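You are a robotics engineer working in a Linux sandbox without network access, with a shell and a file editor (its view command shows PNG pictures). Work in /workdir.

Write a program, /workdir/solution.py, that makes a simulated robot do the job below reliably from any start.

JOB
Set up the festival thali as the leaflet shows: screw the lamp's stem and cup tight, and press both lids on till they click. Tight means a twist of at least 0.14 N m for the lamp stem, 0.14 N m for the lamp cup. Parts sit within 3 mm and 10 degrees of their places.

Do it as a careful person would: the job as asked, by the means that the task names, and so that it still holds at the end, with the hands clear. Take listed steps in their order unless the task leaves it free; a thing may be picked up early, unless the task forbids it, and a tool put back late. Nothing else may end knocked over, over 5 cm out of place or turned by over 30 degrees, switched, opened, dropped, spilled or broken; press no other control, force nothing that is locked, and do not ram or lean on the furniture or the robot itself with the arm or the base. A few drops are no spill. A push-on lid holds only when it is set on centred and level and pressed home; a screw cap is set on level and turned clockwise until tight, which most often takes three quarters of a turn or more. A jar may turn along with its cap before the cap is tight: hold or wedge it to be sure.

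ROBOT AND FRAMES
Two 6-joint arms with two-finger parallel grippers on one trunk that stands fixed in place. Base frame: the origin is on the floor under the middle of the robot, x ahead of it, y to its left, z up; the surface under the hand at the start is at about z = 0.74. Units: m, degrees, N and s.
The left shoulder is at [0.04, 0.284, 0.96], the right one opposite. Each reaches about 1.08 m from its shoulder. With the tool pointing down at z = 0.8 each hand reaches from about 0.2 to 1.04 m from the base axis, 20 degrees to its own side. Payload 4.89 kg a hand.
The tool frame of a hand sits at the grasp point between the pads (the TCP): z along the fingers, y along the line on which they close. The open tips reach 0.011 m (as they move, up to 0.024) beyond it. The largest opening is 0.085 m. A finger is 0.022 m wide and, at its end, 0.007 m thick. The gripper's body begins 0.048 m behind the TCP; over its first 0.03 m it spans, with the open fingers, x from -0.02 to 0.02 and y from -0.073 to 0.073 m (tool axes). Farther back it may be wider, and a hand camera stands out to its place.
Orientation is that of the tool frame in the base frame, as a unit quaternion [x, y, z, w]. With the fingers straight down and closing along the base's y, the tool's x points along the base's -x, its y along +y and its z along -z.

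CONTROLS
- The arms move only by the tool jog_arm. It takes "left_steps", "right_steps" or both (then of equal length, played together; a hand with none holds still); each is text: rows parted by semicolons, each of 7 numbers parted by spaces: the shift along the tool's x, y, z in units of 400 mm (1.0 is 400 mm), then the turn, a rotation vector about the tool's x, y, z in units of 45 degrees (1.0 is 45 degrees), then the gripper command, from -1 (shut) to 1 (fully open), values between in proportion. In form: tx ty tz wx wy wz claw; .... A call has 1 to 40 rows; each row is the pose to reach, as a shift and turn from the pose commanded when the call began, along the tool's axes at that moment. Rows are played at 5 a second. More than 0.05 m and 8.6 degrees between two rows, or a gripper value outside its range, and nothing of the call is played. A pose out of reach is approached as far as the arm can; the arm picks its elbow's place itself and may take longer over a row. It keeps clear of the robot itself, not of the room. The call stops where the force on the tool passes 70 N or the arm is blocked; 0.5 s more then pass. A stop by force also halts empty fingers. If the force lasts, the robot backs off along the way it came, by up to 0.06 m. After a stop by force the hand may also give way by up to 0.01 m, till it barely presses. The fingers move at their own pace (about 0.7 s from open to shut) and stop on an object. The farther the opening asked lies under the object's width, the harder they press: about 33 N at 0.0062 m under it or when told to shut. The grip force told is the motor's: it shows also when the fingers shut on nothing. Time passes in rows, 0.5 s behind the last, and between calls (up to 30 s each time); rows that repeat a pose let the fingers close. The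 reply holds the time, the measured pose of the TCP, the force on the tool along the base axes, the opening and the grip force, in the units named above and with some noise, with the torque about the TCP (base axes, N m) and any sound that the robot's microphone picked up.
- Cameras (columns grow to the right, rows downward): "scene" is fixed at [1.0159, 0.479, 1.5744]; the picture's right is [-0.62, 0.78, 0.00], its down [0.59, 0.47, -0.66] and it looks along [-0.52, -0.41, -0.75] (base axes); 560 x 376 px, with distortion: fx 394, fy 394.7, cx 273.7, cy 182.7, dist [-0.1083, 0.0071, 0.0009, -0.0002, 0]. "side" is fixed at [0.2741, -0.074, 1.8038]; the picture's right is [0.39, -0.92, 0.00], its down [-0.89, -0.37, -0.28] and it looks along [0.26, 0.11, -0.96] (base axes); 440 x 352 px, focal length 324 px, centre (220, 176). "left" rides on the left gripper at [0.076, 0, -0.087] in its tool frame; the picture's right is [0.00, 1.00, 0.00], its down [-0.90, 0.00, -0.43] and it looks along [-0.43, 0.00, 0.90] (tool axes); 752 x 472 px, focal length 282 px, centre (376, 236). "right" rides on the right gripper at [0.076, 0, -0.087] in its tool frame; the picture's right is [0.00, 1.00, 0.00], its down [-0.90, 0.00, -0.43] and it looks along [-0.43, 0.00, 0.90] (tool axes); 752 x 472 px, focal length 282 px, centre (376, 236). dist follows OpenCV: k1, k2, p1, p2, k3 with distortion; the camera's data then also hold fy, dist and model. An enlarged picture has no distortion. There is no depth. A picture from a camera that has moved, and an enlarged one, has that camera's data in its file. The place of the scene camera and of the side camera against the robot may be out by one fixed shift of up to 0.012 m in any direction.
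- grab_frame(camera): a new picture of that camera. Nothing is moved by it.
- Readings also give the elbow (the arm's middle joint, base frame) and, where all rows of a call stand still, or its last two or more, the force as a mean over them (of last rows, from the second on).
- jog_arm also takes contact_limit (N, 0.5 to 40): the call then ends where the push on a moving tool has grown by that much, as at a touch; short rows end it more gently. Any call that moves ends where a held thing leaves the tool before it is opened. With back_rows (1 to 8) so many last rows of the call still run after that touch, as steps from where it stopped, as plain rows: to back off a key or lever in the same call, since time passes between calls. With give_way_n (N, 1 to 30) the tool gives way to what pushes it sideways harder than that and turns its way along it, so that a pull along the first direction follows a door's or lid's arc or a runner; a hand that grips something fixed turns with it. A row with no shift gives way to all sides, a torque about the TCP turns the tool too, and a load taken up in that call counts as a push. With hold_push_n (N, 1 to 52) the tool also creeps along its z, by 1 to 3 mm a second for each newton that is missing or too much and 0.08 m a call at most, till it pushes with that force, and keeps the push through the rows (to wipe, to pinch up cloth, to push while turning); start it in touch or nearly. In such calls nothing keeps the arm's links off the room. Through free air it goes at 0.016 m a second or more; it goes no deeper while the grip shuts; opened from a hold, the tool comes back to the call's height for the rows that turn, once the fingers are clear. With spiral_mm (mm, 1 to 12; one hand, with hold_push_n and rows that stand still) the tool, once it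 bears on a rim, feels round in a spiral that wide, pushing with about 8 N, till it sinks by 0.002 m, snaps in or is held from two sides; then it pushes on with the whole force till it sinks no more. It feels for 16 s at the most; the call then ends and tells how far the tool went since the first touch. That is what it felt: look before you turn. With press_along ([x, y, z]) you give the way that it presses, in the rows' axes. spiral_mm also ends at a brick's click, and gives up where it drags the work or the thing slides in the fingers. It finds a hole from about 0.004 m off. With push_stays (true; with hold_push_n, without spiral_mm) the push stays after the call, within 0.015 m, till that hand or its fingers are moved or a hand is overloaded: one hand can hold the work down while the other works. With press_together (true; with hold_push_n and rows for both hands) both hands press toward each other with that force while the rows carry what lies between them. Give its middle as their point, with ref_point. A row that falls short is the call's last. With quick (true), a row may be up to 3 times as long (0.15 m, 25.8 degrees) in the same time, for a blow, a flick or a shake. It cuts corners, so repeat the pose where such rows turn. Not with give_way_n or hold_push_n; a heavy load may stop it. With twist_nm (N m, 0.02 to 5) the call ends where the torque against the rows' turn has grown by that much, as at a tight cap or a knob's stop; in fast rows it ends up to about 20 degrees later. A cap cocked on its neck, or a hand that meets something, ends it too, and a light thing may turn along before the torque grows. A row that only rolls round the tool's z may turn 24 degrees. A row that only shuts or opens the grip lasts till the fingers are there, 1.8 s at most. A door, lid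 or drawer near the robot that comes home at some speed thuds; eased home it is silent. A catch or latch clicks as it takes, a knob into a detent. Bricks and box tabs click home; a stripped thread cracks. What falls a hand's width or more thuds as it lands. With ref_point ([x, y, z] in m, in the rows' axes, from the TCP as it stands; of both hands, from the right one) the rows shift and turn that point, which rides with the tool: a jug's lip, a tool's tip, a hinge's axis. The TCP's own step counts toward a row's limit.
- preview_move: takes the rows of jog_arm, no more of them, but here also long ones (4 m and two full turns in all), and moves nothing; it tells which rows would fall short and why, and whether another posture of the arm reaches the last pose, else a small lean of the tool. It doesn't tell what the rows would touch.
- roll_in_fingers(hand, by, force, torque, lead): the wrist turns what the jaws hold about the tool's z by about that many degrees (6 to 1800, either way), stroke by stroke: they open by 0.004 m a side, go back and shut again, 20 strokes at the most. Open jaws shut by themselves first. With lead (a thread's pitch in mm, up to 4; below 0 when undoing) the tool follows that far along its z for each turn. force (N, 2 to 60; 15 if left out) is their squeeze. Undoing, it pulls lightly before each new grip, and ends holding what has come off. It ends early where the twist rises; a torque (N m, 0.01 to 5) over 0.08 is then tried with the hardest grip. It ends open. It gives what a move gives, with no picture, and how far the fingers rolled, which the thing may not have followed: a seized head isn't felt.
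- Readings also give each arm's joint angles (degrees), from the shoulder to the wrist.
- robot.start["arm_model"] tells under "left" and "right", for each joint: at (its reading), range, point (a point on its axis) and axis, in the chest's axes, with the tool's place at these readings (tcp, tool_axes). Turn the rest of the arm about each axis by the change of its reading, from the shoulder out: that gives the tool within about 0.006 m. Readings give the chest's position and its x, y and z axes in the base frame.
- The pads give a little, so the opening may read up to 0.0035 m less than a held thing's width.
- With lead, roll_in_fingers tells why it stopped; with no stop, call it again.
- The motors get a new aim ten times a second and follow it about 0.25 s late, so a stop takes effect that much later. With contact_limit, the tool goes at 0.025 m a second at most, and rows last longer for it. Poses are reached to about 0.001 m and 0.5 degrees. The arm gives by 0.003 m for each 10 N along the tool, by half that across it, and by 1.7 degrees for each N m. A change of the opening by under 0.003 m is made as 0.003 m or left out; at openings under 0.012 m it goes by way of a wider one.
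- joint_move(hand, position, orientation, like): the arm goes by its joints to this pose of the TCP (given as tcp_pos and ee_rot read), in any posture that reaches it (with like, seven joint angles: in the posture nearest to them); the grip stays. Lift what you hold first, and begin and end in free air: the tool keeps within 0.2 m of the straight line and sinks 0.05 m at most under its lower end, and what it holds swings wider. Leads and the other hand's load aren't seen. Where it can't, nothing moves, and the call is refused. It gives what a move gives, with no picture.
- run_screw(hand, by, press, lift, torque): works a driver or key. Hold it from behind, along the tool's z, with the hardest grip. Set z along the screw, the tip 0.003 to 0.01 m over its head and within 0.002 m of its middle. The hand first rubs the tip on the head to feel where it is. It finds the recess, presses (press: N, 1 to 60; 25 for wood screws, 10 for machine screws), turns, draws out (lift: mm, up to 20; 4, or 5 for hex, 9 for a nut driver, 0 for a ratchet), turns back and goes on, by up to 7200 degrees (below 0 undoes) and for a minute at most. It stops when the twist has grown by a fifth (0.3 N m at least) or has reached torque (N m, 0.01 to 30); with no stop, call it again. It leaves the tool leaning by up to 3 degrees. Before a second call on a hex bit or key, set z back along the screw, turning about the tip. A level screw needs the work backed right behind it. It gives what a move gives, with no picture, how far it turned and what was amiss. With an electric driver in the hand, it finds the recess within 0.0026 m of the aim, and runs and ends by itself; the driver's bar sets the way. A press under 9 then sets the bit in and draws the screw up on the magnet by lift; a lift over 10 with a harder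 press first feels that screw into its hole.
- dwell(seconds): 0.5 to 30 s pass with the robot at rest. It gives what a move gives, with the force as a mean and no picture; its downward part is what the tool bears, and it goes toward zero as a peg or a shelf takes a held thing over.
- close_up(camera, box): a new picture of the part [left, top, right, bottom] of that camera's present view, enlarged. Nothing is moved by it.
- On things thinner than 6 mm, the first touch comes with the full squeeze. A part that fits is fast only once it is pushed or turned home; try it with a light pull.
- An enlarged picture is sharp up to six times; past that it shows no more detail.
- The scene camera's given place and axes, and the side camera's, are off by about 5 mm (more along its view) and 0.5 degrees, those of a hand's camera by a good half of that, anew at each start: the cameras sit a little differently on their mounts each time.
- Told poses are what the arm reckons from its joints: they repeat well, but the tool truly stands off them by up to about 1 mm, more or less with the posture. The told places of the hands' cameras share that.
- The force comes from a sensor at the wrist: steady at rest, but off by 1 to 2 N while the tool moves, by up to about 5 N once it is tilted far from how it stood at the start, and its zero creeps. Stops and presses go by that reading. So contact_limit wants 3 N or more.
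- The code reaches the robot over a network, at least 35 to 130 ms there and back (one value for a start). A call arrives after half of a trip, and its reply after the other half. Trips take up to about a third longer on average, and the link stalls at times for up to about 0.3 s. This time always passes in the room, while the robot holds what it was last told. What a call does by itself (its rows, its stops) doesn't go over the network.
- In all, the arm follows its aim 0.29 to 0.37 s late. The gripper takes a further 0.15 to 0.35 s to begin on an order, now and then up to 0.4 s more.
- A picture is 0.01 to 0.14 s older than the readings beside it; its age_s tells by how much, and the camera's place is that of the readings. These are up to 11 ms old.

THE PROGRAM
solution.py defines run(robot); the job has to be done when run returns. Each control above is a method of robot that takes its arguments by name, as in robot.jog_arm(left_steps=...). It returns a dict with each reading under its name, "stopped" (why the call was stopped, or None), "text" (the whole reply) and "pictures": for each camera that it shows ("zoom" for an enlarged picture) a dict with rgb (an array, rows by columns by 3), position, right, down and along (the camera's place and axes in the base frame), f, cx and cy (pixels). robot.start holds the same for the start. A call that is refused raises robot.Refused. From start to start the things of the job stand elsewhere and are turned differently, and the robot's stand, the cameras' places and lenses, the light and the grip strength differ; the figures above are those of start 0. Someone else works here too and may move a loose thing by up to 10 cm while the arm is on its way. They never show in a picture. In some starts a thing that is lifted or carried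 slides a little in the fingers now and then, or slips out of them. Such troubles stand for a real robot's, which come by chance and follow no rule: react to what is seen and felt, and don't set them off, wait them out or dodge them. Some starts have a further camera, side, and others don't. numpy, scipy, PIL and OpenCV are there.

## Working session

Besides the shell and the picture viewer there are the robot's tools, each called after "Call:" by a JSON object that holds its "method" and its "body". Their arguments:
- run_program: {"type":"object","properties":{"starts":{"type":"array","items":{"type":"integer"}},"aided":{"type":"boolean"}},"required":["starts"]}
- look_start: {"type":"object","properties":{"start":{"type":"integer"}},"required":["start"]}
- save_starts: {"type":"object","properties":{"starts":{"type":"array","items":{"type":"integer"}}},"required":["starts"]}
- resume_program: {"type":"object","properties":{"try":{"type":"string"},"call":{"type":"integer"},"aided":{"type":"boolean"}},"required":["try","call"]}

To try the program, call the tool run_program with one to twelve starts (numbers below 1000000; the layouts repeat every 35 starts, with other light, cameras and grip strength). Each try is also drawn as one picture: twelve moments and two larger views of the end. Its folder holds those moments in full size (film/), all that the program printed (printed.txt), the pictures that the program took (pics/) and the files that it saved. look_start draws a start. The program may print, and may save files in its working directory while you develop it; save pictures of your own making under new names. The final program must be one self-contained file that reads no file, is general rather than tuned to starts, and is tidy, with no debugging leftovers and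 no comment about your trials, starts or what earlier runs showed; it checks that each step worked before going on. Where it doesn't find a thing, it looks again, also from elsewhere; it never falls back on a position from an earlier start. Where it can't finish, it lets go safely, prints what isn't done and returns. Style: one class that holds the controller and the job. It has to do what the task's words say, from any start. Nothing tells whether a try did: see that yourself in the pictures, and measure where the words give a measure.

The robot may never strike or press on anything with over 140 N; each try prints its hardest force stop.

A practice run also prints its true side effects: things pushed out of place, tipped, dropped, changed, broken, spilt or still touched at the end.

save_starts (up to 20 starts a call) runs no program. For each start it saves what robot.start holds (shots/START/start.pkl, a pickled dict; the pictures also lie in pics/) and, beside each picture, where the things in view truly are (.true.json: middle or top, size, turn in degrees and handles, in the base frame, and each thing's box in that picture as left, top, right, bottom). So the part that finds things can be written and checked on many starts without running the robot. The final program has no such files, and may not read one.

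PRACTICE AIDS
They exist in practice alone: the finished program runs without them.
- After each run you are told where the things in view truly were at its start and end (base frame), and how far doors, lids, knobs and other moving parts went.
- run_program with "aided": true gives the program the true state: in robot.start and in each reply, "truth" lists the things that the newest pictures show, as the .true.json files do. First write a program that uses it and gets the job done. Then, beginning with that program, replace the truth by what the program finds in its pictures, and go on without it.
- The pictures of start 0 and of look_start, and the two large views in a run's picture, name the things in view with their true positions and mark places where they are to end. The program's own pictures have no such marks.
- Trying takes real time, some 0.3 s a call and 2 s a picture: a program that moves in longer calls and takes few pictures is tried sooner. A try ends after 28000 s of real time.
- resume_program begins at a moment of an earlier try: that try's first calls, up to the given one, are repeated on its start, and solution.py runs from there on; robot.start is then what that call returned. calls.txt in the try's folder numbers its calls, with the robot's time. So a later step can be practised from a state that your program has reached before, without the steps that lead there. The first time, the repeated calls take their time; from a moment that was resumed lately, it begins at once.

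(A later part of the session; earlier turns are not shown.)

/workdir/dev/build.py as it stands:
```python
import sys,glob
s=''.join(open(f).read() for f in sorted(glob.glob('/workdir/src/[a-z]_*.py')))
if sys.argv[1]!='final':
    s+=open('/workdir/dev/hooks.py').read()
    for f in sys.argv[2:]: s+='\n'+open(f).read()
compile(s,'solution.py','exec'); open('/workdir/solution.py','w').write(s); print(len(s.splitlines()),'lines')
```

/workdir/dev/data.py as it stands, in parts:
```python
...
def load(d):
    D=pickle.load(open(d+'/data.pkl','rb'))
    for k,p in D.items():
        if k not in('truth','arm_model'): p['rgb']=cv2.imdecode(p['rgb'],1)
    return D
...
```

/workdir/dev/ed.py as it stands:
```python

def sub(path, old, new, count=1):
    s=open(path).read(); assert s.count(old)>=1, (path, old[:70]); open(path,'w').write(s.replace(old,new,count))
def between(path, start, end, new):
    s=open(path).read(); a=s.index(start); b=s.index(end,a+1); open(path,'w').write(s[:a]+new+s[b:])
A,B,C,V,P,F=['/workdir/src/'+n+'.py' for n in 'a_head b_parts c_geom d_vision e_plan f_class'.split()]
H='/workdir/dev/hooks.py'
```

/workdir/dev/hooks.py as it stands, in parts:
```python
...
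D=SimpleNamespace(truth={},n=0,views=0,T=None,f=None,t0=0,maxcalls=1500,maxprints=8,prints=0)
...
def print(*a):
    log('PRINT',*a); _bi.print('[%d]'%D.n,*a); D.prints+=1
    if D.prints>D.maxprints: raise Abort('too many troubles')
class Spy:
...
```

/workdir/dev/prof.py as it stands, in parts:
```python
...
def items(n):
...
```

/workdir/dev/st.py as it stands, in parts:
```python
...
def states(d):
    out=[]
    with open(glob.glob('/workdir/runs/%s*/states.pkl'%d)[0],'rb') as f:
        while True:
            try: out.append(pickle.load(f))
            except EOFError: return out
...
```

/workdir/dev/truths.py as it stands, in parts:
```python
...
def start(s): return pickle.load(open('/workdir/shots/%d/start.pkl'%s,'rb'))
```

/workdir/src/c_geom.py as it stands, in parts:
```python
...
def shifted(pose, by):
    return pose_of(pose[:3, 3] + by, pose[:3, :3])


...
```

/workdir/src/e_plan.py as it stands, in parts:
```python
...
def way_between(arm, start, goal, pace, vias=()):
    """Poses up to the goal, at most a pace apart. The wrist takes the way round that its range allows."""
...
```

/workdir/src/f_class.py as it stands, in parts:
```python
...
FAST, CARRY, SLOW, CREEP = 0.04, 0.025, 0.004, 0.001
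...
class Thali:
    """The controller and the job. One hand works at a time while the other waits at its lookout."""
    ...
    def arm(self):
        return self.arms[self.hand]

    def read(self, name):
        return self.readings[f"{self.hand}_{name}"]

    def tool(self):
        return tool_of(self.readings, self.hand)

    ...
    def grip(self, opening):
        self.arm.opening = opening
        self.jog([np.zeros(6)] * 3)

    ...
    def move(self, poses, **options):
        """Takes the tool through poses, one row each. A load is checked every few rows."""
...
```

Call:
{"method": "run_program", "body": {"starts": [48,66,69,47,37,45,63,62,67,73], "aided": true}}

```text
start 48: the program ran to its end; ended at 1402 s after 709 calls; force stops 0; side effects: none; picture: runs/020_start48/film.png
truly, at the start (base frame, m): tea light middle [0.661, -0.395, 0.753], turned -40.0 degrees; powder pot middle [0.735, -0.158, 0.765], turned -101.0 degrees; rice pot middle [0.855, 0.209, 0.765], turned 12.0 degrees; copper urn middle [0.844, -0.375, 0.778], turned 28.0 degrees; leaf crown middle [0.882, 0.29, 0.771], turned -29.0 degrees; model coconut middle [0.926, -0.165, 0.757], turned 96.0 degrees; hand bell middle [0.626, -0.299, 0.787], turned 14.0 degrees; sweet bowl middle [0.63, 0.371, 0.76], turned -72.0 degrees; laddoo sweet middle [0.75, -0.467, 0.758], turned -109.0 degrees; lamp stem middle [0.842, 0.385, 0.764], turned 147.0 degrees; lamp cup middle [0.777, 0.229, 0.758], turned 45.0 degrees; powder pot lid middle [0.708, 0.407, 0.762], turned 142.0 degrees; rice pot lid middle [0.709, -0.294, 0.762], turned -147.0 degrees; thali plate middle [0.735, 0.02, 0.757], turned -90.0 degrees; green project board middle [0.725, 0.02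, 0.744], turned -90.0 degrees
truly, at the end (base frame, m): tea light middle [0.648, 0.019, 0.826], turned -112.0 degrees; powder pot middle [0.691, 0.094, 0.77], turned -67.0 degrees; rice pot middle [0.692, -0.055, 0.77], turned -25.0 degrees; copper urn middle [0.82, 0.021, 0.783], turned 28.0 degrees; leaf crown middle [0.822, 0.02, 0.826], turned -18.0 degrees; model coconut middle [0.82, 0.021, 0.841], turned 149.0 degrees; hand bell middle [0.777, 0.095, 0.792], turned 44.0 degrees; sweet bowl middle [0.778, -0.055, 0.765], turned -94.0 degrees; laddoo sweet middle [0.778, -0.054, 0.777], turned -90.0 degrees; lamp stem middle [0.648, 0.02, 0.784], turned 78.0 degrees; lamp cup middle [0.648, 0.02, 0.816], turned 33.0 degrees; powder pot lid middle [0.691, 0.094, 0.793], turned 121.0 degrees; rice pot lid middle [0.692, -0.055, 0.793], turned -126.0 degrees
[709] The thali is set up.

start 66: the program ran to its end; ended at 1478 s after 741 calls; force stops 0; side effects: none; picture: runs/020_start66/film.png
truly, at the start (base frame, m): tea light middle [0.841, -0.319, 0.757], turned -73.0 degrees; powder pot middle [0.547, -0.281, 0.761], turned 149.0 degrees; rice pot middle [0.723, 0.482, 0.762], turned 168.0 degrees; copper urn middle [0.632, -0.134, 0.778], turned 173.0 degrees; leaf crown middle [0.711, 0.262, 0.771], turned -42.0 degrees; model coconut middle [0.54, -0.124, 0.766], turned 170.0 degrees; hand bell middle [0.77, -0.38, 0.778], turned -165.0 degrees; sweet bowl middle [0.626, 0.489, 0.756], turned -104.0 degrees; laddoo sweet middle [0.846, -0.133, 0.767], turned -39.0 degrees; lamp stem middle [0.68, 0.365, 0.764], turned 107.0 degrees; lamp cup middle [0.803, 0.289, 0.758], turned -116.0 degrees; powder pot lid middle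 [0.593, 0.361, 0.762], turned 27.0 degrees; rice pot lid middle [0.986, -0.214, 0.753], turned -10.0 degrees; thali plate middle [0.735, 0.07, 0.757], turned -90.0 degrees; green project board middle [0.725, 0.07, 0.744], turned -90.0 degrees
truly, at the end (base frame, m): tea light middle [0.648, 0.071, 0.826], turned -41.0 degrees; powder pot middle [0.692, 0.146, 0.77], turned -178.0 degrees; rice pot middle [0.691, -0.003, 0.77], turned 55.0 degrees; copper urn middle [0.82, 0.07, 0.783], turned 162.0 degrees; leaf crown middle [0.82, 0.067, 0.826], turned -90.0 degrees; model coconut middle [0.819, 0.07, 0.841], turned 175.0 degrees; hand bell middle [0.777, 0.146, 0.792], turned 176.0 degrees; sweet bowl middle [0.776, -0.004, 0.765], turned -32.0 degrees; laddoo sweet middle [0.777, -0.003, 0.777], turned -25.0 degrees; lamp stem middle [0.648, 0.072, 0.784], turned 87.0 degrees; lamp cup middle [0.648, 0.072, 0.816], turned -134.0 degrees; powder pot lid middle [0.692, 0.146, 0.793], turned 14.0 degrees; rice pot lid middle [0.691, -0.003, 0.793], turned 10.0 degrees
[683] coconut: it slipped out of the fingers
[741] The thali is set up.

start 69: the program ran to its end; ended at 1875 s after 1046 calls; force stops 0; side effects: none; picture: runs/020_start69/film.png
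truly, at the start (base frame, m): tea light middle [0.559, -0.076, 0.757], turned -96.0 degrees; powder pot middle [0.401, -0.25, 0.761], turned -104.0 degrees; rice pot middle [0.68, 0.356, 0.765], turned 171.0 degrees; copper urn middle [0.657, -0.151, 0.778], turned 43.0 degrees; leaf crown middle [0.484, 0.581, 0.762], turned 34.0 degrees; model coconut middle [0.557, -0.211, 0.775], turned -87.0 degrees; hand bell middle [0.491, -0.343, 0.753], turned -47.0 degrees; sweet bowl middle [0.637, 0.571, 0.751], turned 179.0 degrees; laddoo sweet middle [0.478, -0.19, 0.767], turned -52.0 degrees; lamp stem middle [0.571, 0.299, 0.764], turned 1.0 degrees; lamp cup middle [0.731, 0.44, 0.758], turned 51.0 degrees; powder pot lid middle [0.405, 0.438, 0.759], turned -148.0 degrees; rice pot lid middle [0.641, -0.274, 0.762], turned 168.0 degrees; thali plate middle [0.585, 0.12, 0.757], turned -90.0 degrees; green project board middle [0.575, 0.12, 0.744], turned -90.0 degrees; thali leaflet middle [0.879, 0.068, 0.873], turned -97.0 degrees
truly, at the end (base frame, m): tea light middle [0.498, 0.121, 0.826], turned -63.0 degrees; powder pot middle [0.542, 0.195, 0.77], turned -68.0 degrees; rice pot middle [0.541, 0.046, 0.77], turned 144.0 degrees; copper urn middle [0.671, 0.12, 0.783], turned 97.0 degrees; leaf crown middle [0.675, 0.119, 0.826], turned -19.0 degrees; model coconut middle [0.672, 0.12, 0.841], turned -14.0 degrees; hand bell middle [0.628, 0.195, 0.792], turned 127.0 degrees; sweet bowl middle [0.628, 0.045, 0.765], turned 170.0 degrees; laddoo sweet middle [0.628, 0.045, 0.777], turned -22.0 degrees; lamp stem middle [0.499, 0.121, 0.784], turned -146.0 degrees; lamp cup middle [0.499, 0.121, 0.816], turned -133.0 degrees; powder pot lid middle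 [0.542, 0.195, 0.793], turned -155.0 degrees; rice pot lid middle [0.541, 0.046, 0.793], turned -166.0 degrees
[220] cup: it slipped out of the fingers
[247] cup: it has moved
[613] powder lid: the jaws do not feel it
[615] letting go: the arm fell short
[691] bell: it slipped out of the fingers
[986] coconut: it does not go in
[1046] The thali is set up.

start 47: the program ran to its end; ended at 1409 s after 723 calls; force stops 0; side effects: none; picture: runs/020_start47/film.png
truly, at the start (base frame, m): tea light middle [0.568, -0.238, 0.757], turned 114.0 degrees; powder pot middle [0.803, -0.218, 0.765], turned -147.0 degrees; rice pot middle [0.664, 0.376, 0.765], turned 176.0 degrees; copper urn middle [0.677, -0.148, 0.778], turned -171.0 degrees; leaf crown middle [0.497, 0.502, 0.763], turned 115.0 degrees; model coconut middle [0.712, -0.356, 0.766], turned -27.0 degrees; hand bell middle [0.495, -0.073, 0.782], turned -37.0 degrees; sweet bowl middle [0.707, 0.515, 0.76], turned 136.0 degrees; laddoo sweet middle [0.754, -0.111, 0.767], turned 64.0 degrees; lamp stem middle [0.593, 0.395, 0.764], turned 141.0 degrees; lamp cup middle [0.578, 0.587, 0.75], turned -83.0 degrees; powder pot lid middle [0.574, 0.308, 0.762], turned -164.0 degrees; rice pot lid middle [0.648, -0.077, 0.762], turned 107.0 degrees; thali plate middle [0.685, 0.12, 0.757], turned -90.0 degrees; green project board middle [0.675, 0.12, 0.744], turned -90.0 degrees
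truly, at the end (base frame, m): tea light middle [0.6, 0.119, 0.826], turned 150.0 degrees; powder pot middle [0.642, 0.194, 0.77], turned -110.0 degrees; rice pot middle [0.643, 0.045, 0.77], turned 162.0 degrees; copper urn middle [0.772, 0.12, 0.783], turned -164.0 degrees; leaf crown middle [0.771, 0.122, 0.826], turned 126.0 degrees; model coconut middle [0.655, -0.244, 0.775], turned -26.0 degrees; hand bell middle [0.729, 0.194, 0.792], turned -27.0 degrees; sweet bowl middle [0.729, 0.045, 0.765], turned 122.0 degrees; laddoo sweet middle [0.729, 0.045, 0.777], turned 81.0 degrees; lamp stem middle [0.6, 0.119, 0.784], turned -168.0 degrees; lamp cup middle [0.6, 0.119, 0.816], turned -87.0 degrees; powder pot lid middle [0.642, 0.194, 0.793], turned 175.0 degrees; rice pot lid middle [0.643, 0.045, 0.793], turned 149.0 degrees; thali plate middle [0.686, 0.119, 0.757], turned -90.0 degrees; green project board middle [0.675, 0.12, 0.744], turned -90.0 degrees; thali leaflet middle [1.003, 0.099, 0.873], turned -77.0 degrees
[688] coconut: the arm fell short
[693] coconut: the arm fell short
[698] coconut: the arm fell short
[703] coconut: the arm fell short
[708] coconut: the arm fell short
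[713] coconut: the arm fell short
[718] coconut: the arm fell short
[723] coconut: the arm fell short
[723] Giving up: 8 attempts failed
ABORT too many troubles

start 37: the program ran to its end; ended at 1523 s after 750 calls; force stops 0; side effects: none; picture: runs/020_start37/film.png
truly, at the start (base frame, m): tea light middle [0.377, -0.43, 0.748], turned -114.0 degrees; powder pot middle [0.528, -0.265, 0.765], turned -123.0 degrees; rice pot middle [0.35, 0.414, 0.761], turned -99.0 degrees; copper urn middle [0.707, -0.248, 0.773], turned -100.0 degrees; leaf crown middle [0.343, 0.344, 0.762], turned -94.0 degrees; model coconut middle [0.541, -0.187, 0.775], turned -116.0 degrees; hand bell middle [0.61, -0.353, 0.787], turned 78.0 degrees; sweet bowl middle [0.441, 0.226, 0.76], turned 63.0 degrees; laddoo sweet middle [0.43, -0.305, 0.767], turned 139.0 degrees; lamp stem middle [0.447, 0.296, 0.764], turned -171.0 degrees; lamp cup middle [0.525, 0.305, 0.758], turned -90.0 degrees; powder pot lid middle [0.636, 0.335, 0.762], turned -93.0 degrees; rice pot lid middle [0.638, -0.157, 0.762], turned -4.0 degrees; thali plate middle [0.535, 0.02, 0.757], turned -90.0 degrees; green project board middle [0.525, 0.02, 0.744], turned -90.0 degrees; thali leaflet middle [0.868, 0.051, 0.873], turned -91.0 degrees
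truly, at the end (base frame, m): tea light middle [0.448, 0.022, 0.826], turned -81.0 degrees; powder pot middle [0.491, 0.096, 0.77], turned -90.0 degrees; rice pot middle [0.49, -0.053, 0.77], turned -158.0 degrees; copper urn middle [0.62, 0.02, 0.783], turned -99.0 degrees; leaf crown middle [0.619, 0.017, 0.826], turned -90.0 degrees; model coconut middle [0.619, 0.02, 0.841], turned -82.0 degrees; hand bell middle [0.578, 0.095, 0.792], turned 121.0 degrees; sweet bowl middle [0.576, -0.054, 0.765], turned 30.0 degrees; laddoo sweet middle [0.576, -0.054, 0.777], turned 164.0 degrees; lamp stem middle [0.447, 0.022, 0.784], turned 22.0 degrees; lamp cup middle [0.447, 0.022, 0.816], turned -120.0 degrees; powder pot lid middle [0.491, 0.096, 0.793], turned -118.0 degrees; rice pot lid middle [0.49, -0.053, 0.793], turned 22.0 degrees
[402] laddoo: it has moved
[750] The thali is set up.

start 45: the program ran to its end; ended at 1493 s after 804 calls; force stops 0; side effects: none; picture: runs/020_start45/film.png
truly, at the start (base frame, m): tea light middle [0.402, -0.077, 0.753], turned 90.0 degrees; powder pot middle [0.589, -0.183, 0.765], turned -139.0 degrees; rice pot middle [0.576, 0.517, 0.756], turned -163.0 degrees; copper urn middle [0.705, -0.24, 0.778], turned -65.0 degrees; leaf crown middle [0.75, 0.329, 0.765], turned 168.0 degrees; model coconut middle [0.425, -0.365, 0.775], turned -114.0 degrees; hand bell middle [0.435, -0.273, 0.787], turned 163.0 degrees; sweet bowl middle [0.647, 0.35, 0.76], turned 106.0 degrees; laddoo sweet middle [0.524, -0.445, 0.758], turned -123.0 degrees; lamp stem middle [0.578, 0.237, 0.764], turned -157.0 degrees; lamp cup middle [0.449, 0.297, 0.758], turned 155.0 degrees; powder pot lid middle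 [0.728, 0.246, 0.762], turned 173.0 degrees; rice pot lid middle [0.673, -0.387, 0.76], turned -51.0 degrees; thali plate middle [0.585, 0.02, 0.757], turned -90.0 degrees; green project board middle [0.575, 0.02, 0.744], turned -90.0 degrees; thali leaflet middle [0.908, -0.034, 0.873], turned -74.0 degrees
truly, at the end (base frame, m): tea light middle [0.498, 0.02, 0.826], turned 116.0 degrees; powder pot middle [0.541, 0.094, 0.77], turned -97.0 degrees; rice pot middle [0.541, -0.054, 0.77], turned 164.0 degrees; copper urn middle [0.671, 0.02, 0.783], turned -67.0 degrees; leaf crown middle [0.668, 0.022, 0.826], turned 126.0 degrees; model coconut middle [0.67, 0.019, 0.841], turned -79.0 degrees; hand bell middle [0.627, 0.094, 0.792], turned -143.0 degrees; sweet bowl middle [0.627, -0.055, 0.765], turned 72.0 degrees; laddoo sweet middle [0.628, -0.056, 0.777], turned -102.0 degrees; lamp stem middle [0.498, 0.02, 0.784], turned 170.0 degrees; lamp cup middle [0.498, 0.02, 0.816], turned 126.0 degrees; powder pot lid middle [0.541, 0.094, 0.793], turned 148.0 degrees; rice pot lid middle [0.541, -0.054, 0.793], turned -122.0 degrees
[345] rice pot: it slipped out of the fingers
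[574] bell: it has slid in the fingers
[804] The thali is set up.

start 63: the program ran to its end; ended at 1392 s after 747 calls; force stops 0; side effects: none; picture: runs/020_start63/film.png
truly, at the start (base frame, m): tea light middle [0.395, -0.11, 0.748], turned -117.0 degrees; powder pot middle [0.676, -0.391, 0.756], turned 99.0 degrees; rice pot middle [0.679, 0.283, 0.765], turned -41.0 degrees; copper urn middle [0.813, -0.196, 0.769], turned -85.0 degrees; leaf crown middle [0.758, 0.403, 0.761], turned -67.0 degrees; model coconut middle [0.686, -0.275, 0.775], turned -176.0 degrees; hand bell middle [0.391, -0.188, 0.782], turned -90.0 degrees; sweet bowl middle [0.409, 0.421, 0.759], turned -83.0 degrees; laddoo sweet middle [0.452, -0.257, 0.767], turned 163.0 degrees; lamp stem middle [0.596, 0.31, 0.764], turned 72.0 degrees; lamp cup middle [0.404, 0.264, 0.754], turned -167.0 degrees; powder pot lid middle [0.654, 0.408, 0.762], turned 146.0 degrees; rice pot lid middle [0.609, -0.387, 0.753], turned 1.0 degrees; thali plate middle [0.585, 0.07, 0.757], turned -90.0 degrees; thali leaflet middle [0.882, 0.096, 0.873], turned -94.0 degrees; green project board middle [0.575, 0.07, 0.744], turned -90.0 degrees
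truly, at the end (base frame, m): tea light middle [0.499, 0.071, 0.826], turned -88.0 degrees; powder pot middle [0.542, 0.145, 0.77], turned 132.0 degrees; rice pot middle [0.541, -0.004, 0.77], turned -67.0 degrees; copper urn middle [0.671, 0.07, 0.783], turned -73.0 degrees; leaf crown middle [0.671, 0.067, 0.826], turned -91.0 degrees; model coconut middle [0.671, 0.07, 0.841], turned -140.0 degrees; hand bell middle [0.628, 0.145, 0.792], turned -60.0 degrees; sweet bowl middle [0.626, -0.005, 0.765], turned -75.0 degrees; laddoo sweet middle [0.627, -0.004, 0.777], turned -167.0 degrees; lamp stem middle [0.498, 0.071, 0.784], turned 109.0 degrees; lamp cup middle [0.498, 0.071, 0.816], turned 160.0 degrees; powder pot lid middle [0.542, 0.145, 0.793], turned 128.0 degrees; rice pot lid middle [0.541, -0.004, 0.793], turned 23.0 degrees
[747] The thali is set up.

start 62: the program ran to its end; ended at 1431 s after 709 calls; force stops 0; side effects: none; picture: runs/020_start62/film.png
truly, at the start (base frame, m): tea light middle [0.669, -0.385, 0.756], turned 101.0 degrees; powder pot middle [0.693, -0.171, 0.765], turned -49.0 degrees; rice pot middle [0.396, 0.192, 0.76], turned -54.0 degrees; copper urn middle [0.553, -0.454, 0.769], turned -95.0 degrees; leaf crown middle [0.659, 0.398, 0.771], turned 89.0 degrees; model coconut middle [0.454, -0.345, 0.775], turned -7.0 degrees; hand bell middle [0.39, -0.03, 0.782], turned -78.0 degrees; sweet bowl middle [0.419, 0.306, 0.76], turned -150.0 degrees; laddoo sweet middle [0.595, -0.324, 0.767], turned -109.0 degrees; lamp stem middle [0.511, 0.31, 0.764], turned 84.0 degrees; lamp cup middle [0.608, 0.281, 0.758], turned 88.0 degrees; powder pot lid middle [0.489, 0.418, 0.762], turned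 105.0 degrees; rice pot lid middle [0.403, -0.124, 0.759], turned 165.0 degrees; thali plate middle [0.585, 0.02, 0.757], turned -90.0 degrees; green project board middle [0.575, 0.02, 0.744], turned -90.0 degrees; thali leaflet middle [0.892, 0.086, 0.873], turned -83.0 degrees
truly, at the end (base frame, m): tea light middle [0.498, 0.019, 0.826], turned 48.0 degrees; powder pot middle [0.541, 0.095, 0.77], turned 2.0 degrees; rice pot middle [0.541, -0.055, 0.77], turned -93.0 degrees; copper urn middle [0.67, 0.02, 0.783], turned -99.0 degrees; leaf crown middle [0.668, 0.023, 0.826], turned 127.0 degrees; model coconut middle [0.67, 0.02, 0.841], turned 28.0 degrees; hand bell middle [0.627, 0.095, 0.792], turned -43.0 degrees; sweet bowl middle [0.628, -0.055, 0.765], turned -176.0 degrees; laddoo sweet middle [0.627, -0.055, 0.777], turned -83.0 degrees; lamp stem middle [0.498, 0.02, 0.784], turned 133.0 degrees; lamp cup middle [0.498, 0.02, 0.816], turned 68.0 degrees; powder pot lid middle [0.541, 0.095, 0.793], turned 78.0 degrees; rice pot lid middle [0.541, -0.055, 0.793], turned -175.0 degrees
[612] crown: it has slid in the fingers
[709] The thali is set up.

start 67: the program ran to its end; ended at 1379 s after 708 calls; force stops 0; side effects: none; picture: runs/020_start67/film.png
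truly, at the start (base frame, m): tea light middle [0.654, -0.415, 0.748], turned 111.0 degrees; powder pot middle [0.57, -0.191, 0.765], turned -32.0 degrees; rice pot middle [0.831, 0.265, 0.765], turned 78.0 degrees; copper urn middle [0.725, -0.122, 0.778], turned -30.0 degrees; leaf crown middle [0.767, 0.443, 0.771], turned 124.0 degrees; model coconut middle [0.787, -0.263, 0.775], turned 9.0 degrees; hand bell middle [0.489, -0.226, 0.782], turned 44.0 degrees; sweet bowl middle [0.625, 0.264, 0.76], turned -67.0 degrees; laddoo sweet middle [0.595, -0.273, 0.767], turned 19.0 degrees; lamp stem middle [0.795, 0.352, 0.764], turned 98.0 degrees; lamp cup middle [0.507, 0.397, 0.755], turned -47.0 degrees; powder pot lid middle [0.516, 0.273, 0.762], turned -117.0 degrees; rice pot lid middle [0.68, -0.319, 0.762], turned 56.0 degrees; thali plate middle [0.685, 0.07, 0.757], turned -90.0 degrees; green project board middle [0.675, 0.07, 0.744], turned -90.0 degrees
truly, at the end (base frame, m): tea light middle [0.599, 0.069, 0.826], turned 149.0 degrees; powder pot middle [0.641, 0.145, 0.77], turned 4.0 degrees; rice pot middle [0.642, -0.005, 0.77], turned 54.0 degrees; copper urn middle [0.771, 0.07, 0.783], turned -26.0 degrees; leaf crown middle [0.769, 0.073, 0.826], turned 126.0 degrees; model coconut middle [0.771, 0.071, 0.841], turned 46.0 degrees; hand bell middle [0.728, 0.144, 0.792], turned 82.0 degrees; sweet bowl middle [0.728, -0.005, 0.765], turned -83.0 degrees; laddoo sweet middle [0.728, -0.006, 0.777], turned 35.0 degrees; lamp stem middle [0.599, 0.07, 0.784], turned -50.0 degrees; lamp cup middle [0.599, 0.07, 0.816], turned -54.0 degrees; powder pot lid middle [0.641, 0.145, 0.793], turned -130.0 degrees; rice pot lid middle [0.642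, -0.005, 0.793], turned 82.0 degrees
[708] The thali is set up.

start 73: the program ran to its end; ended at 1436 s after 765 calls; force stops 0; side effects: none; picture: runs/020_start73/film.png
truly, at the start (base frame, m): tea light middle [0.455, -0.238, 0.754], turned 138.0 degrees; powder pot middle [0.587, -0.248, 0.765], turned -7.0 degrees; rice pot middle [0.603, 0.478, 0.763], turned -9.0 degrees; copper urn middle [0.526, -0.371, 0.769], turned 28.0 degrees; leaf crown middle [0.5, 0.441, 0.771], turned 60.0 degrees; model coconut middle [0.831, -0.267, 0.757], turned 89.0 degrees; hand bell middle [0.707, -0.396, 0.778], turned -3.0 degrees; sweet bowl middle [0.625, 0.27, 0.76], turned -90.0 degrees; laddoo sweet middle [0.66, -0.164, 0.767], turned 162.0 degrees; lamp stem middle [0.697, 0.282, 0.764], turned -31.0 degrees; lamp cup middle [0.712, 0.379, 0.758], turned 118.0 degrees; powder pot lid middle [0.722, 0.458, 0.762], turned -42.0 degrees; rice pot lid middle [0.451, -0.095, 0.758], turned 84.0 degrees; thali plate middle [0.635, 0.07, 0.757], turned -90.0 degrees; green project board middle [0.625, 0.07, 0.744], turned -90.0 degrees; thali leaflet middle [0.938, 0.007, 0.873], turned -80.0 degrees
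truly, at the end (base frame, m): tea light middle [0.546, 0.07, 0.826], turned 82.0 degrees; powder pot middle [0.589, 0.145, 0.77], turned 28.0 degrees; rice pot middle [0.589, -0.004, 0.77], turned -128.0 degrees; copper urn middle [0.719, 0.07, 0.783], turned 34.0 degrees; leaf crown middle [0.72, 0.073, 0.826], turned 54.0 degrees; model coconut middle [0.718, 0.07, 0.841], turned -137.0 degrees; hand bell middle [0.676, 0.145, 0.792], turned 26.0 degrees; sweet bowl middle [0.675, -0.004, 0.765], turned -116.0 degrees; laddoo sweet middle [0.676, -0.005, 0.777], turned -173.0 degrees; lamp stem middle [0.546, 0.07, 0.784], turned 142.0 degrees; lamp cup middle [0.546, 0.07, 0.816], turned 100.0 degrees; powder pot lid middle [0.589, 0.145, 0.793], turned -52.0 degrees; rice pot lid middle [0.589, -0.004, 0.793], turned 117.0 degrees
[482] bell: it is not where it was
[765] The thali is set up.
```

```bash
cd /workdir/dev; ./lg 020_start47 680 694; echo; ./lg 020_start69 596 625 all | grep -v "UNSURE"| head -30; echo; ./lg 020_start69 955 1046 | grep -v " rec \|plate" | head -60
```

```text
680 fol coconut v176 e0.82 p1.63 ev1.07 sure 3 [ 655.3 -244.1 790.2] tilt 0 err [ 0.3 -0.1 -1.8] tt 0
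680 held [-0.2 0.2 46.9] lean 0.4 bias -0.3
681 put_down_here right
682 jog {cl: 4} [ 654.7 -244. 804.3] F [0.7, -0.3, 1.7] w 0.0345 39.0 | | 
683 jog {cl: 4} [ 654.8 -244.2 795. ] F [1.5, 0.4, 4.5] w 0.0345 38.5 | | 
687 inspect left coconut
688 PRINT coconut: the arm fell short
688 install left coconut
692 inspect left coconut
693 PRINT coconut: the arm fell short
693 install left coconut

596 plate [584.2 119.9 754.3] yaw -0.17 tilt 0.00 s0.58
596 fol rice lid v201 e0.65 p1.24 ev0.94 sure 3 [540.6 45.8 793.1] tilt 0 err [-0.4 -0.2 0.1] tt 0
596 rec rice lid v201 e0.63 p1.27 ev1.02 sure 4 [540.5 45.8 793.1] tilt 0 err [-0.5 -0.2 0.1] tt 0
596 SEATED rice lid [-0.3 -0.4 -0.2] tilt 0.0
596 install right powder lid
596 survey right left
599 inspect left powder lid
603 rec powder lid v204 e0.76 p1.63 ev1.29 sure 6 [403.6 437.8 759.3] tilt 19 err [-0.4 -0.2 0.3] tt 19
603 grip None
603 grip lean 9 slope 0.00 w 39.8 open 58 twist 31 phi 10 rest 0
608 fol powder lid v205 e0.83 p1.47 ev1.40 sure 3 [403.9 437.6 758.8] tilt 19 err [-0.1 -0.4 -0.2] tt 19
609 jog {cl: 5} [401.1 437.9 775. ] F [0.3, 0.1, 0.2] w 0.0579 0.0 | | 
613 PRINT powder lid: the jaws do not feel it
613 let_go_safely left
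615 PRINT letting go: the arm fell short
615 install left powder lid
615 survey left left
617 inspect left powder lid
621 rec powder lid v208 e0.76 p1.63 ev1.30 sure 6 [403.5 437. 758.8] tilt 18 err [-0.5 -0. -0.2] tt 19
621 grip None
621 grip lean 8 slope 0.00 w 39.8 open 58 twist 31 phi 10 rest 0
624 fol powder lid v209 e0.82 p1.45 ev1.35 sure 3 [403.6 437.1 758.7] tilt 18 err [-0.4 0.1 -0.3] tt 19
625 jog {cl: 5} [400.9 437.2 774.4] F [0.7, -0.1, 0.6] w 0.0579 0.0 | | 

957 fol coconut v314 e0.66 p1.77 ev0.85 sure 3 [672.6 119.8 884.3] tilt 0 err [ 0.6 -0.2 -1.7] tt 0
957 held [ 0. 1.4 44.6] lean 3.1 bias -1.8
962 jog {cl: 3} [672.1 120.7 895.7] F [-0.2, 0.6, 2.0] w 0.0345 18.8 | | 
963 jog {cl: 3} [671.4 120.8 889.9] F [0.0, 0.5, 1.9] w 0.0345 18.1 | | 
964 jog {cl: 3} [671.6 120.6 885.6] F [-0.8, 0.9, 1.9] w 0.0345 18.7 | | 
965 jog {cl: 3} [671.6 120.8 880.1] F [0.3, 0.7, 1.4] w 0.0345 18.3 | | 
966 jog {cl: 3} [671.5 120.9 875.3] F [-0.5, 1.0, 1.6] w 0.0345 19.0 | | 
967 jog {cl: 3} [671.6 120.8 870. ] F [-0.5, 0.4, 1.7] w 0.0345 18.1 | | 
968 jog {cl: 3} [670.9 120.6 865.7] F [-0.4, 0.6, 2.7] w 0.0345 18.2 | | 
969 jog {cl: 3} [670.7 120.2 865.9] F [-0.7, 0.6, 2.6] w 0.0345 18.4 | TOUCH
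969 lowered [-0.5 -0.3 2.6] False
972 fol coconut v316 e0.62 p1.77 ev0.78 sure 3 [673.4 120.6 885. ] tilt 0 err [ 0.4 0.6 -1. ] tt 1
972 held [-0. 1.4 44.6] lean 3.1 bias -1.8
977 jog {cl: 3} [671.6 121.7 895.7] F [-0.6, -0.2, 1.5] w 0.0345 18.5 | | 
978 jog {cl: 3} [671.4 120.3 889.9] F [-0.3, 0.9, 1.4] w 0.0345 18.0 | | 
979 jog {cl: 3} [670.9 121.6 884.8] F [-0.3, -0.1, 1.8] w 0.0345 18.5 | | 
980 jog {cl: 3} [671.2 121.5 880.6] F [-0.3, 0.4, 1.5] w 0.0345 17.9 | | 
981 jog {cl: 3} [671.4 120.5 875. ] F [-0.7, 0.6, 1.3] w 0.0345 18.1 | | 
982 jog {cl: 3} [671.3 120.2 870.8] F [-0.3, 0.8, 1.5] w 0.0345 18.3 | | 
983 jog {cl: 3} [671. 121.4 865.6] F [-0.9, 0.9, 3.4] w 0.0345 18.3 | | 
984 jog {cl: 3} [671.2 121.5 865.7] F [-0.8, 0.5, 2.2] w 0.0345 18.4 | TOUCH
984 lowered [0. 0.9 2.4] False
986 PRINT coconut: it does not go in
986 set_aside right
987 jog {cl: 5.06662445562963} [709.1 83.5 911.6] F [-0.2, 0.6, 1.5] w 0.0345 18.1 | | 
988 jog {cl: 5.06662445562963} [733.1 36. 852.7] F [-0.1, 0.5, 1.6] w 0.0345 18.2 | | 
989 jog {cl: 5.06662445562963} [685.7 -20.1 809.2] F [0.4, 0.6, 1.1] w 0.0345 18.3 | | 
990 jog {cl: 5.06662445562963} [693.3 -59.7 809.1] F [-1.0, 0.7, 1.7] w 0.0345 18.4 | | 
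991 jog {cl: 5.06662445562963} [693.2 -59.7 809. ] F [-1.0, 0.8, 1.8] w 0.0345 18.3 | | 
992 fol coconut v318 e0.73 p1.75 ev0.96 sure 3 [695.1 -60. 789.5] tilt 0 err [ 1.1 -0. -1.5] tt 0
992 held [-0.3 1.2 44.5] lean 3.1 bias -1.8
993 put_down_here right
994 jog {cl: 4} [694.2 -59.2 802.8] F [-0.7, 0.7, 1.8] w 0.0345 18.3 | | 
995 jog {cl: 4} [693.5 -59.3 794. ] F [-0.1, 0.6, 1.9] w 0.0345 18.6 | TOUCH
998 install right coconut
1000 inspect right coconut
1004 grip lean 0 slope 0.00 w 34.6 open 53 twist -11 phi 0 rest None
1009 fol coconut v322 e0.85 p1.76 ev1.15 sure 3 [694.3 -60.3 774.7] tilt 0 err [ 0.3 -0.3 -0.3] tt 0
1010 jog {cl: 5} [693.8 -60.2 796.2] F [-0.2, 0.8, 1.4] w 0.0528 0.1 | | 
1013 fol coconut v323 e0.81 p1.74 ev1.04 sure 6 [694.4 -59.6 774.5] tilt 0 err [ 0.4 0.4 -1.5] tt 0
1013 held [ 0.5 -0. 46.8] lean 0.4 bias -2.0
1013 seat right
1014 jog {cl: 5.024902530899125} [694.5 -12. 842.3] F [-0.1, 0.8, 1.2] w 0.0345 21.4 | | 
1015 jog {cl: 5.024902530899125} [688.3 48.7 902.6] F [-0.4, 0.2, 1.5] w 0.0345 21.6 | | 
1016 jog {cl: 5.024902530899125} [675.4 108.1 915. ] F [-0.4, 0.3, 1.5] w 0.0345 21.5 | | 
1017 jog {cl: 5.024902530899125} [672.1 119.9 906.6] F [-0.2, 0.6, 1.4] w 0.0345 20.9 | | 
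1018 fol coconut v324 e0.68 p1.78 ev0.88 sure 3 [672. 120.7 884.5] tilt 0 err [-0. 0.7 -0.5] tt 0
1018 held [ 0.6 0.2 46.9] lean 0.4 bias -2.0
1023 jog {cl: 3} [672.7 120.9 897.7] F [0.1, 1.0, 2.1] w 0.0345 18.5 | | 
1024 jog {cl: 3} [672. 120.8 891.4] F [0.3, 0.0, 1.8] w 0.0345 19.0 | | 
1025 jog {cl: 3} [673. 121. 887.1] F [0.1, 0.4, 1.5] w 0.0345 18.5 | | 
1026 jog {cl: 3} [671.7 120.4 882.5] F [-0.3, 0.7, 2.0] w 0.0345 18.5 | | 
1027 jog {cl: 3} [672.8 121. 876.2] F [0.0, 0.3, 1.1] w 0.0345 18.1 | | 
1028 jog {cl: 3} [672.1 120.5 872.9] F [-0.4, 0.5, 1.7] w 0.0345 19.0 | | 
1029 jog {cl: 3} [672.3 120.6 866.4] F [-0.3, 0.9, 1.8] w 0.0345 18.6 | | 
1030 jog {cl: 3} [672.7 120.1 865.5] F [-0.4, 0.9, 1.8] w 0.0345 18.6 | | 
1030 lowered [ 0.4 -0.4 0.4] True
1033 confirm right coconut
1037 fol coconut v327 e0.61 p1.73 ev0.74 sure 3 [672.3 119.7 842.2] tilt 0 err [ 0.3 -0.3 1.2] tt 0
1037 SEATED coconut [ 0.1 1.3 -0.3] tilt 0.0
```

```bash
cd /workdir/dev; sed -n 607,617p ../runs/020_start69/calls.txt; ./lg 020_start69 625 640 all | head -12; ./lg 020_start73 470 490 all | head -14; ./lg 020_start62 590 614 all | grep -v "jog\|plate" | head; echo; ./lg 020_start45 556 576 all | grep -v "plate" | head -20
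```

```text
607 1094.8 s jog_arm
608 1094.8 s close_up
609 1096.7 s jog_arm
610 1097.8 s jog_arm
611 1098.8 s jog_arm
612 1099.9 s jog_arm
613 1101.7 s jog_arm
614 1104.8 s jog_arm
615 1106.4 s jog_arm
616 1109.8 s jog_arm
617 1109.8 s grab_frame
625 jog {cl: 5} [400.9 437.2 774.4] F [0.7, -0.1, 0.6] w 0.0579 0.0 | | 
626 closed 0.0399 31.1 for 39.8
627 fol powder lid v210 e0.80 p1.19 ev1.18 sure 3 [403.5 437.1 758.7] tilt 18 err [-0.5 0.1 -0.3] tt 19
627 held [-2.4 -0.1 28.7] lean 10.0 bias -0.1
627 set_aside left
628 jog {cl: 6.781505029479616} [424.4 430.3 796.3] F [0.0, 0.3, -0.2] w 0.0396 31.6 | | 
629 jog {cl: 6.781505029479616} [456.9 420.8 792.6] F [-1.3, 0.6, -0.1] w 0.0399 31.2 | | 
630 fol powder lid v211 e0.76 p1.18 ev1.11 sure 3 [455.1 419. 776.7] tilt 0 err [ 0.1 0. -0.3] tt 0
630 held [-2.6 -0.6 28.8] lean 10.0 bias -0.1
631 put_down_here left
632 jog {cl: 4} [456.9 420.4 786.5] F [-1.1, -0.1, 0.5] w 0.0399 30.7 | | 
633 jog {cl: 4} [457.3 420.6 777.8] F [-1.0, 0.0, 0.1] w 0.0396 31.1 | TOUCH
471 confirm left powder lid
475 plate [631.4 69.3 754.4] yaw -0.24 tilt 0.00 s0.50
475 fol powder lid v121 e0.59 p1.42 ev0.88 sure 3 [588.8 143.7 793.7] tilt 0 err [-0.2 -1.3 0.7] tt 0
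475 rec powder lid v121 e0.59 p1.53 ev1.04 sure 4 [588.8 143.7 793.5] tilt 0 err [-0.2 -1.3 0.5] tt 0
475 SEATED powder lid [0.3 0.1 0.2] tilt 0.0
475 install left bell
475 survey left right
478 inspect right bell
482 rec bell v124 e0.06 p-1.85 ev-1.34 UNSURE 4 [ 679.9 -395.4 778.4] tilt 0 err [39.9 -3.4 0.4] tt 0
482 fol bell v124 e0.02 p-1.85 ev-1.61 UNSURE 3 [ 706. -391.7 779.5] tilt 0 err [66. 0.3 1.5] tt 0
482 PRINT bell: it is not where it was
482 let_go_safely right
482 install right bell
482 survey right right
592 rec crown v151 e0.76 p1.76 ev1.97 sure 4 [659.1 394.7 768.7] tilt 0 err [ 0.1 -3.3 -2.3] tt 0
592 grip lean 0 slope 0.00 w 52.3 open 70 twist 13 phi 0 rest None
597 fol crown v152 e0.81 p1.80 ev2.07 sure 3 [658.6 395.1 769.1] tilt 0 err [-0.4 -2.9 -1.9] tt 0
603 closed 0.0525 18.0 for 52.3
604 fol crown v153 e0.82 p1.74 ev2.01 sure 6 [658.5 395.1 769. ] tilt 0 err [-0.5 -2.9 -2. ] tt 0
604 held [ 0.5 -2.8 35.7] lean 0.9 bias 0.6
604 seat left
611 fol crown v154 e0.69 p1.54 ev1.43 sure 6 [672.6 23.2 845.9] tilt 9 err [-0.4 -2.8 -4.1] tt 11
611 held [-1.5 4.1 33.5] lean 8.7 bias 0.6
612 PRINT crown: it has slid in the fingers

556 jog {cl: 5} [ 435.4 -272.9 826.2] F [-0.1, 0.6, 1.0] w 0.0333 0.0 | | 
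560 closed 0.0144 34.1 for 15.0
561 fol bell v174 e0.72 p1.79 ev1.25 sure 3 [ 435.6 -272.8 787.6] tilt 0 err [0.6 0.2 0.6] tt 0
561 held [-0.6 0. 76.9] lean 0.0 bias -0.9
561 seat right
562 jog {cl: 5.0} [ 485.2 -241.8 841.1] F [-0.5, 0.7, -0.6] w 0.0148 33.4 | | 
563 jog {cl: 5.0} [ 548.2 -201.2 841.3] F [-0.1, 0.9, -1.6] w 0.0148 33.8 | | 
564 jog {cl: 5.0} [ 610.6 -162.4 840.9] F [-1.1, 0.4, -0.6] w 0.0148 33.5 | | 
565 jog {cl: 5.0} [ 673.8 -123.6 841. ] F [-0.3, 0.6, -1.4] w 0.0148 33.6 | | 
566 jog {cl: 5.0} [723.8 -71.4 852.1] F [-0.8, 0.9, -1.1] w 0.0148 33.4 | | 
567 jog {cl: 5.0} [755.8 -4.8 841.8] F [-0.3, 0.4, -0.8] w 0.0148 33.4 | | 
568 jog {cl: 5.0} [745.7 68.1 859.9] F [-0.2, 0.6, -0.4] w 0.0148 33.5 | | 
569 jog {cl: 5.0} [710.1 129.9 852.2] F [0.3, 1.3, -1.1] w 0.0148 33.5 | | 
570 jog {cl: 5.0} [662.4 159.5 851.9] F [-0.1, 0.6, -0.5] w 0.0148 33.9 | | 
571 jog {cl: 5.0} [626.4 94.4 850.3] F [-0.2, 1.0, -0.4] w 0.0148 33.8 | | 
572 jog {cl: 5.0} [625.6 95.2 850. ] F [-0.7, 0.1, -0.8] w 0.0148 33.6 | | 
573 fol bell v175 e0.62 p1.24 ev0.09 sure 6 [637.8 112.1 809.2] tilt 31 err [-0.2 2.1 5.2] tt 37
573 held [-38.9 7.1 72.5] lean 31.1 bias -0.9
574 PRINT bell: it has slid in the fingers
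574 let_go_safely right
```

```bash
cd /workdir/dev; cat > x1.py <<'EOF'
def main(T):
    r=T.robot.start
    _bi.print({k:v for k,v in r.items() if k.startswith('left') or k=='stopped'}); _bi.print(r['text'][:300]); _bi.print(r['text'].split('chest axes')[1][:600])
EOF
python3 - <<'EOF'
s=open('/workdir/dev/hooks.py').read()
print(s[-420:])
EOF
cat > /workdir/solution.py <<'EOF'
def run(robot):
    r=robot.start
    print({k:v for k,v in r.items() if k.startswith('left') or k=='stopped'}); print(r['text'][:200]); print(r['text'].split('chest axes')[1][:600])
    r=robot.dwell(seconds=1)
    print({k:v for k,v in r.items() if k.startswith('left') or k=='stopped'})
EOF
```

```text
_pickle.dump((D.n,{k:v for k,v in vars(s).items() if k not in('robot','readings','troubles')}),f)
for _n in 'confirm prepare take_upright inspect locate'.split(): _wrapm(_n,_dump,True)
def run(robot):
    D.t0=_time.process_time(); D.T=Thali(Spy(robot))
    try: main(D.T)
    except Abort as e: log('ABORT',e); _bi.print('ABORT',e)
    except Exception: log(_tb.format_exc()); raise
    log('END')
def main(T): T.run()
```

Call:
{"method": "resume_program", "body": {"try": "020_start69", "call": 613}}

```text
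start 69: the program ran to its end; ended at 1103 s after 1 calls; force stops 0; side effects: thali powder lid is still touched; picture: runs/021_start69/film.png
truly, at the start (base frame, m): tea light middle [0.559, -0.076, 0.757], turned -96.0 degrees; powder pot middle [0.401, -0.25, 0.761], turned -104.0 degrees; rice pot middle [0.68, 0.356, 0.765], turned 171.0 degrees; copper urn middle [0.657, -0.151, 0.778], turned 43.0 degrees; leaf crown middle [0.484, 0.581, 0.762], turned 34.0 degrees; model coconut middle [0.557, -0.211, 0.775], turned -87.0 degrees; hand bell middle [0.491, -0.343, 0.753], turned -47.0 degrees; sweet bowl middle [0.637, 0.571, 0.751], turned 179.0 degrees; laddoo sweet middle [0.478, -0.19, 0.767], turned -52.0 degrees; lamp stem middle [0.571, 0.299, 0.764], turned 1.0 degrees; lamp cup middle [0.731, 0.44, 0.758], turned 51.0 degrees; powder pot lid middle [0.405, 0.438, 0.759], turned -148.0 degrees; rice pot lid middle [0.641, -0.274, 0.762], turned 168.0 degrees; thali plate middle [0.585, 0.12, 0.757], turned -90.0 degrees; green project board middle [0.575, 0.12, 0.744], turned -90.0 degrees; thali leaflet middle [0.879, 0.068, 0.873], turned -97.0 degrees
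truly, at the end (base frame, m): tea light middle [0.559, -0.076, 0.757], turned -96.0 degrees; powder pot middle [0.542, 0.194, 0.77], turned -68.0 degrees; rice pot middle [0.541, 0.046, 0.77], turned 144.0 degrees; copper urn middle [0.657, -0.151, 0.778], turned 43.0 degrees; leaf crown middle [0.484, 0.581, 0.762], turned 34.0 degrees; model coconut middle [0.557, -0.211, 0.775], turned -87.0 degrees; hand bell middle [0.491, -0.343, 0.753], turned -47.0 degrees; sweet bowl middle [0.628, 0.045, 0.765], turned 170.0 degrees; laddoo sweet middle [0.628, 0.045, 0.777], turned -22.0 degrees; lamp stem middle [0.499, 0.121, 0.784], turned -146.0 degrees; lamp cup middle [0.499, 0.121, 0.816], turned -133.0 degrees; powder pot lid middle [0.403, 0.435, 0.761], turned -146.0 degrees; rice pot lid middle [0.541, 0.046, 0.793], turned -166.0 degrees; green project board middle [0.575, 0.12, 0.744], turned -90.0 degrees; thali plate middle [0.585, 0.12, 0.757], turned -90.0 degrees
{'stopped': None, 'left_tcp_pos': [0.3997, 0.4388, 0.7791], 'left_ee_rot': [0.015, 0.996, -0.006, 0.083], 'left_wrist_force': [-6.0, 3.5, 13.5], 'left_mean force': [-3.63, 2.17, 8.46], 'left_ft_torque': [-0.25, 0.05, -0.1], 'left_gripper_width': 0.0345, 'left_finger_force': 25.9, 'left_joint angles': [-30.8, 8.3, 0.0, 155.6, 171.7, 84.4, -32.1], 'left_elbow': [0.1161, 0.4453, 1.3809], "left joints allow a turn about the tool's z of": [140.0, -200.0]}
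clock: 1101.7
left_tcp_pos: [0.3997, 0.4388, 0.7791]
left_ee_rot: [0.015, 0.996, -0.006, 0.083]
left_wrist_force: [-6.0, 3.5, 13.5]
left_mean force: [-3.63, 2.17, 8.46]
left_ft_torque: [-0.25, 0.05, -
: [[1.0, 0.0, 0.0003], [0.0, 1.0, 0.0001], [-0.0003, -0.0001, 1.0]]
{'stopped': None, 'left_tcp_pos': [0.3998, 0.4386, 0.779], 'left_ee_rot': [0.015, 0.996, -0.007, 0.083], 'left_wrist_force': [-5.8, 2.5, 13.4], 'left_mean force': [-5.92, 2.85, 13.26], 'left_ft_torque': [-0.24, 0.04, -0.11], 'left_gripper_width': 0.0345, 'left_finger_force': 25.3, 'left_joint angles': [-30.8, 8.3, 0.0, 155.6, 171.7, 84.3, -32.1], 'left_elbow': [0.1161, 0.4453, 1.3809]}
```

```bash
cd /workdir/dev; cat > x1.py <<'EOF'
def main(T):
    T.hand='left'; T.arm.opening=.0398-.015
    def show(): _bi.print(T.tool()[:3,3]*1e3,T.read('gripper_width'),T.read('finger_force'),T.read('wrist_force'),T.readings['stopped'],T.readings['text'].split('chest axes')[1].split('\n',1)[1:])
    T.grip(.0345+.009); show(); tool=T.tool()
    for d,p in((.015,SLOW),(.05,CARRY)):
        g=shifted(tool,-d*tool[:3,2]); T.move(way_between(T.arm,T.tool(),g,p)); _bi.print(g[:3,3]*1e3); show()
EOF
python3 build.py dev x1.py
```

```text
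1968 lines
```

Call:
{"method": "resume_program", "body": {"try": "020_start69", "call": 613}}

```text
start 69: the program crashed; ended at 1102 s after 0 calls; force stops 0; side effects: thali powder lid is still touched; picture: runs/022_start69/film.png
truly, at the start (base frame, m): tea light middle [0.559, -0.076, 0.757], turned -96.0 degrees; powder pot middle [0.401, -0.25, 0.761], turned -104.0 degrees; rice pot middle [0.68, 0.356, 0.765], turned 171.0 degrees; copper urn middle [0.657, -0.151, 0.778], turned 43.0 degrees; leaf crown middle [0.484, 0.581, 0.762], turned 34.0 degrees; model coconut middle [0.557, -0.211, 0.775], turned -87.0 degrees; hand bell middle [0.491, -0.343, 0.753], turned -47.0 degrees; sweet bowl middle [0.637, 0.571, 0.751], turned 179.0 degrees; laddoo sweet middle [0.478, -0.19, 0.767], turned -52.0 degrees; lamp stem middle [0.571, 0.299, 0.764], turned 1.0 degrees; lamp cup middle [0.731, 0.44, 0.758], turned 51.0 degrees; powder pot lid middle [0.405, 0.438, 0.759], turned -148.0 degrees; rice pot lid middle [0.641, -0.274, 0.762], turned 168.0 degrees; thali plate middle [0.585, 0.12, 0.757], turned -90.0 degrees; green project board middle [0.575, 0.12, 0.744], turned -90.0 degrees; thali leaflet middle [0.879, 0.068, 0.873], turned -97.0 degrees
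truly, at the end (base frame, m): tea light middle [0.559, -0.076, 0.757], turned -96.0 degrees; powder pot middle [0.542, 0.194, 0.77], turned -68.0 degrees; rice pot middle [0.541, 0.046, 0.77], turned 144.0 degrees; copper urn middle [0.657, -0.151, 0.778], turned 43.0 degrees; leaf crown middle [0.484, 0.581, 0.762], turned 34.0 degrees; model coconut middle [0.557, -0.211, 0.775], turned -87.0 degrees; hand bell middle [0.491, -0.343, 0.753], turned -47.0 degrees; sweet bowl middle [0.628, 0.045, 0.765], turned 170.0 degrees; laddoo sweet middle [0.628, 0.045, 0.777], turned -22.0 degrees; lamp stem middle [0.499, 0.121, 0.784], turned -146.0 degrees; lamp cup middle [0.499, 0.121, 0.816], turned -133.0 degrees; powder pot lid middle [0.403, 0.435, 0.761], turned -146.0 degrees; rice pot lid middle [0.541, 0.046, 0.793], turned -166.0 degrees; green project board middle [0.575, 0.12, 0.744], turned -90.0 degrees; thali plate middle [0.585, 0.12, 0.757], turned -90.0 degrees
Traceback (most recent call last):
  File "solution.py", line 1956, in run
    D.t0=_time.process_time(); D.T=Thali(Spy(robot))
                                   ~~~~~^^^^^^^^^^^^
  File "solution.py", line 1066, in __init__
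    self.arms = {hand: arm_of(robot.start, hand) for hand in SIDES}
                       ~~~~~~^^^^^^^^^^^^^^^^^^^
  File "solution.py", line 953, in arm_of
    model, wide = start["arm_model"][hand], start["pictures"][hand]
                                            ~~~~~~~~~~~~~~~~~^^^^^^
KeyError: 'left'
```

```bash
cd /workdir/dev; python3 - <<'EOF'
from ed import *
sub(H,'''    D.t0=_time.process_time(); D.T=Thali(Spy(robot))
''','''    D.t0=_time.process_time(); spy=Spy(robot)
    if 'RESUME' in globals():
        real=spy.start; spy.start=_pickle.load(open('/workdir/shots/0/start.pkl','rb')); D.T=Thali(spy); D.T.readings=real
        with open('/workdir/runs/%s/states.pkl'%RESUME[0],'rb') as f:
            while True:
                try: n,s=_pickle.load(f)
                except EOFError: break
                if n<=RESUME[1]: vars(D.T).update(s)
        D.n=RESUME[1]
    else: D.T=Thali(spy)
''')
EOF
sed -i '1i RESUME=("020_start69",613)' x1.py; python3 build.py dev x1.py
```

```text
1978 lines
```

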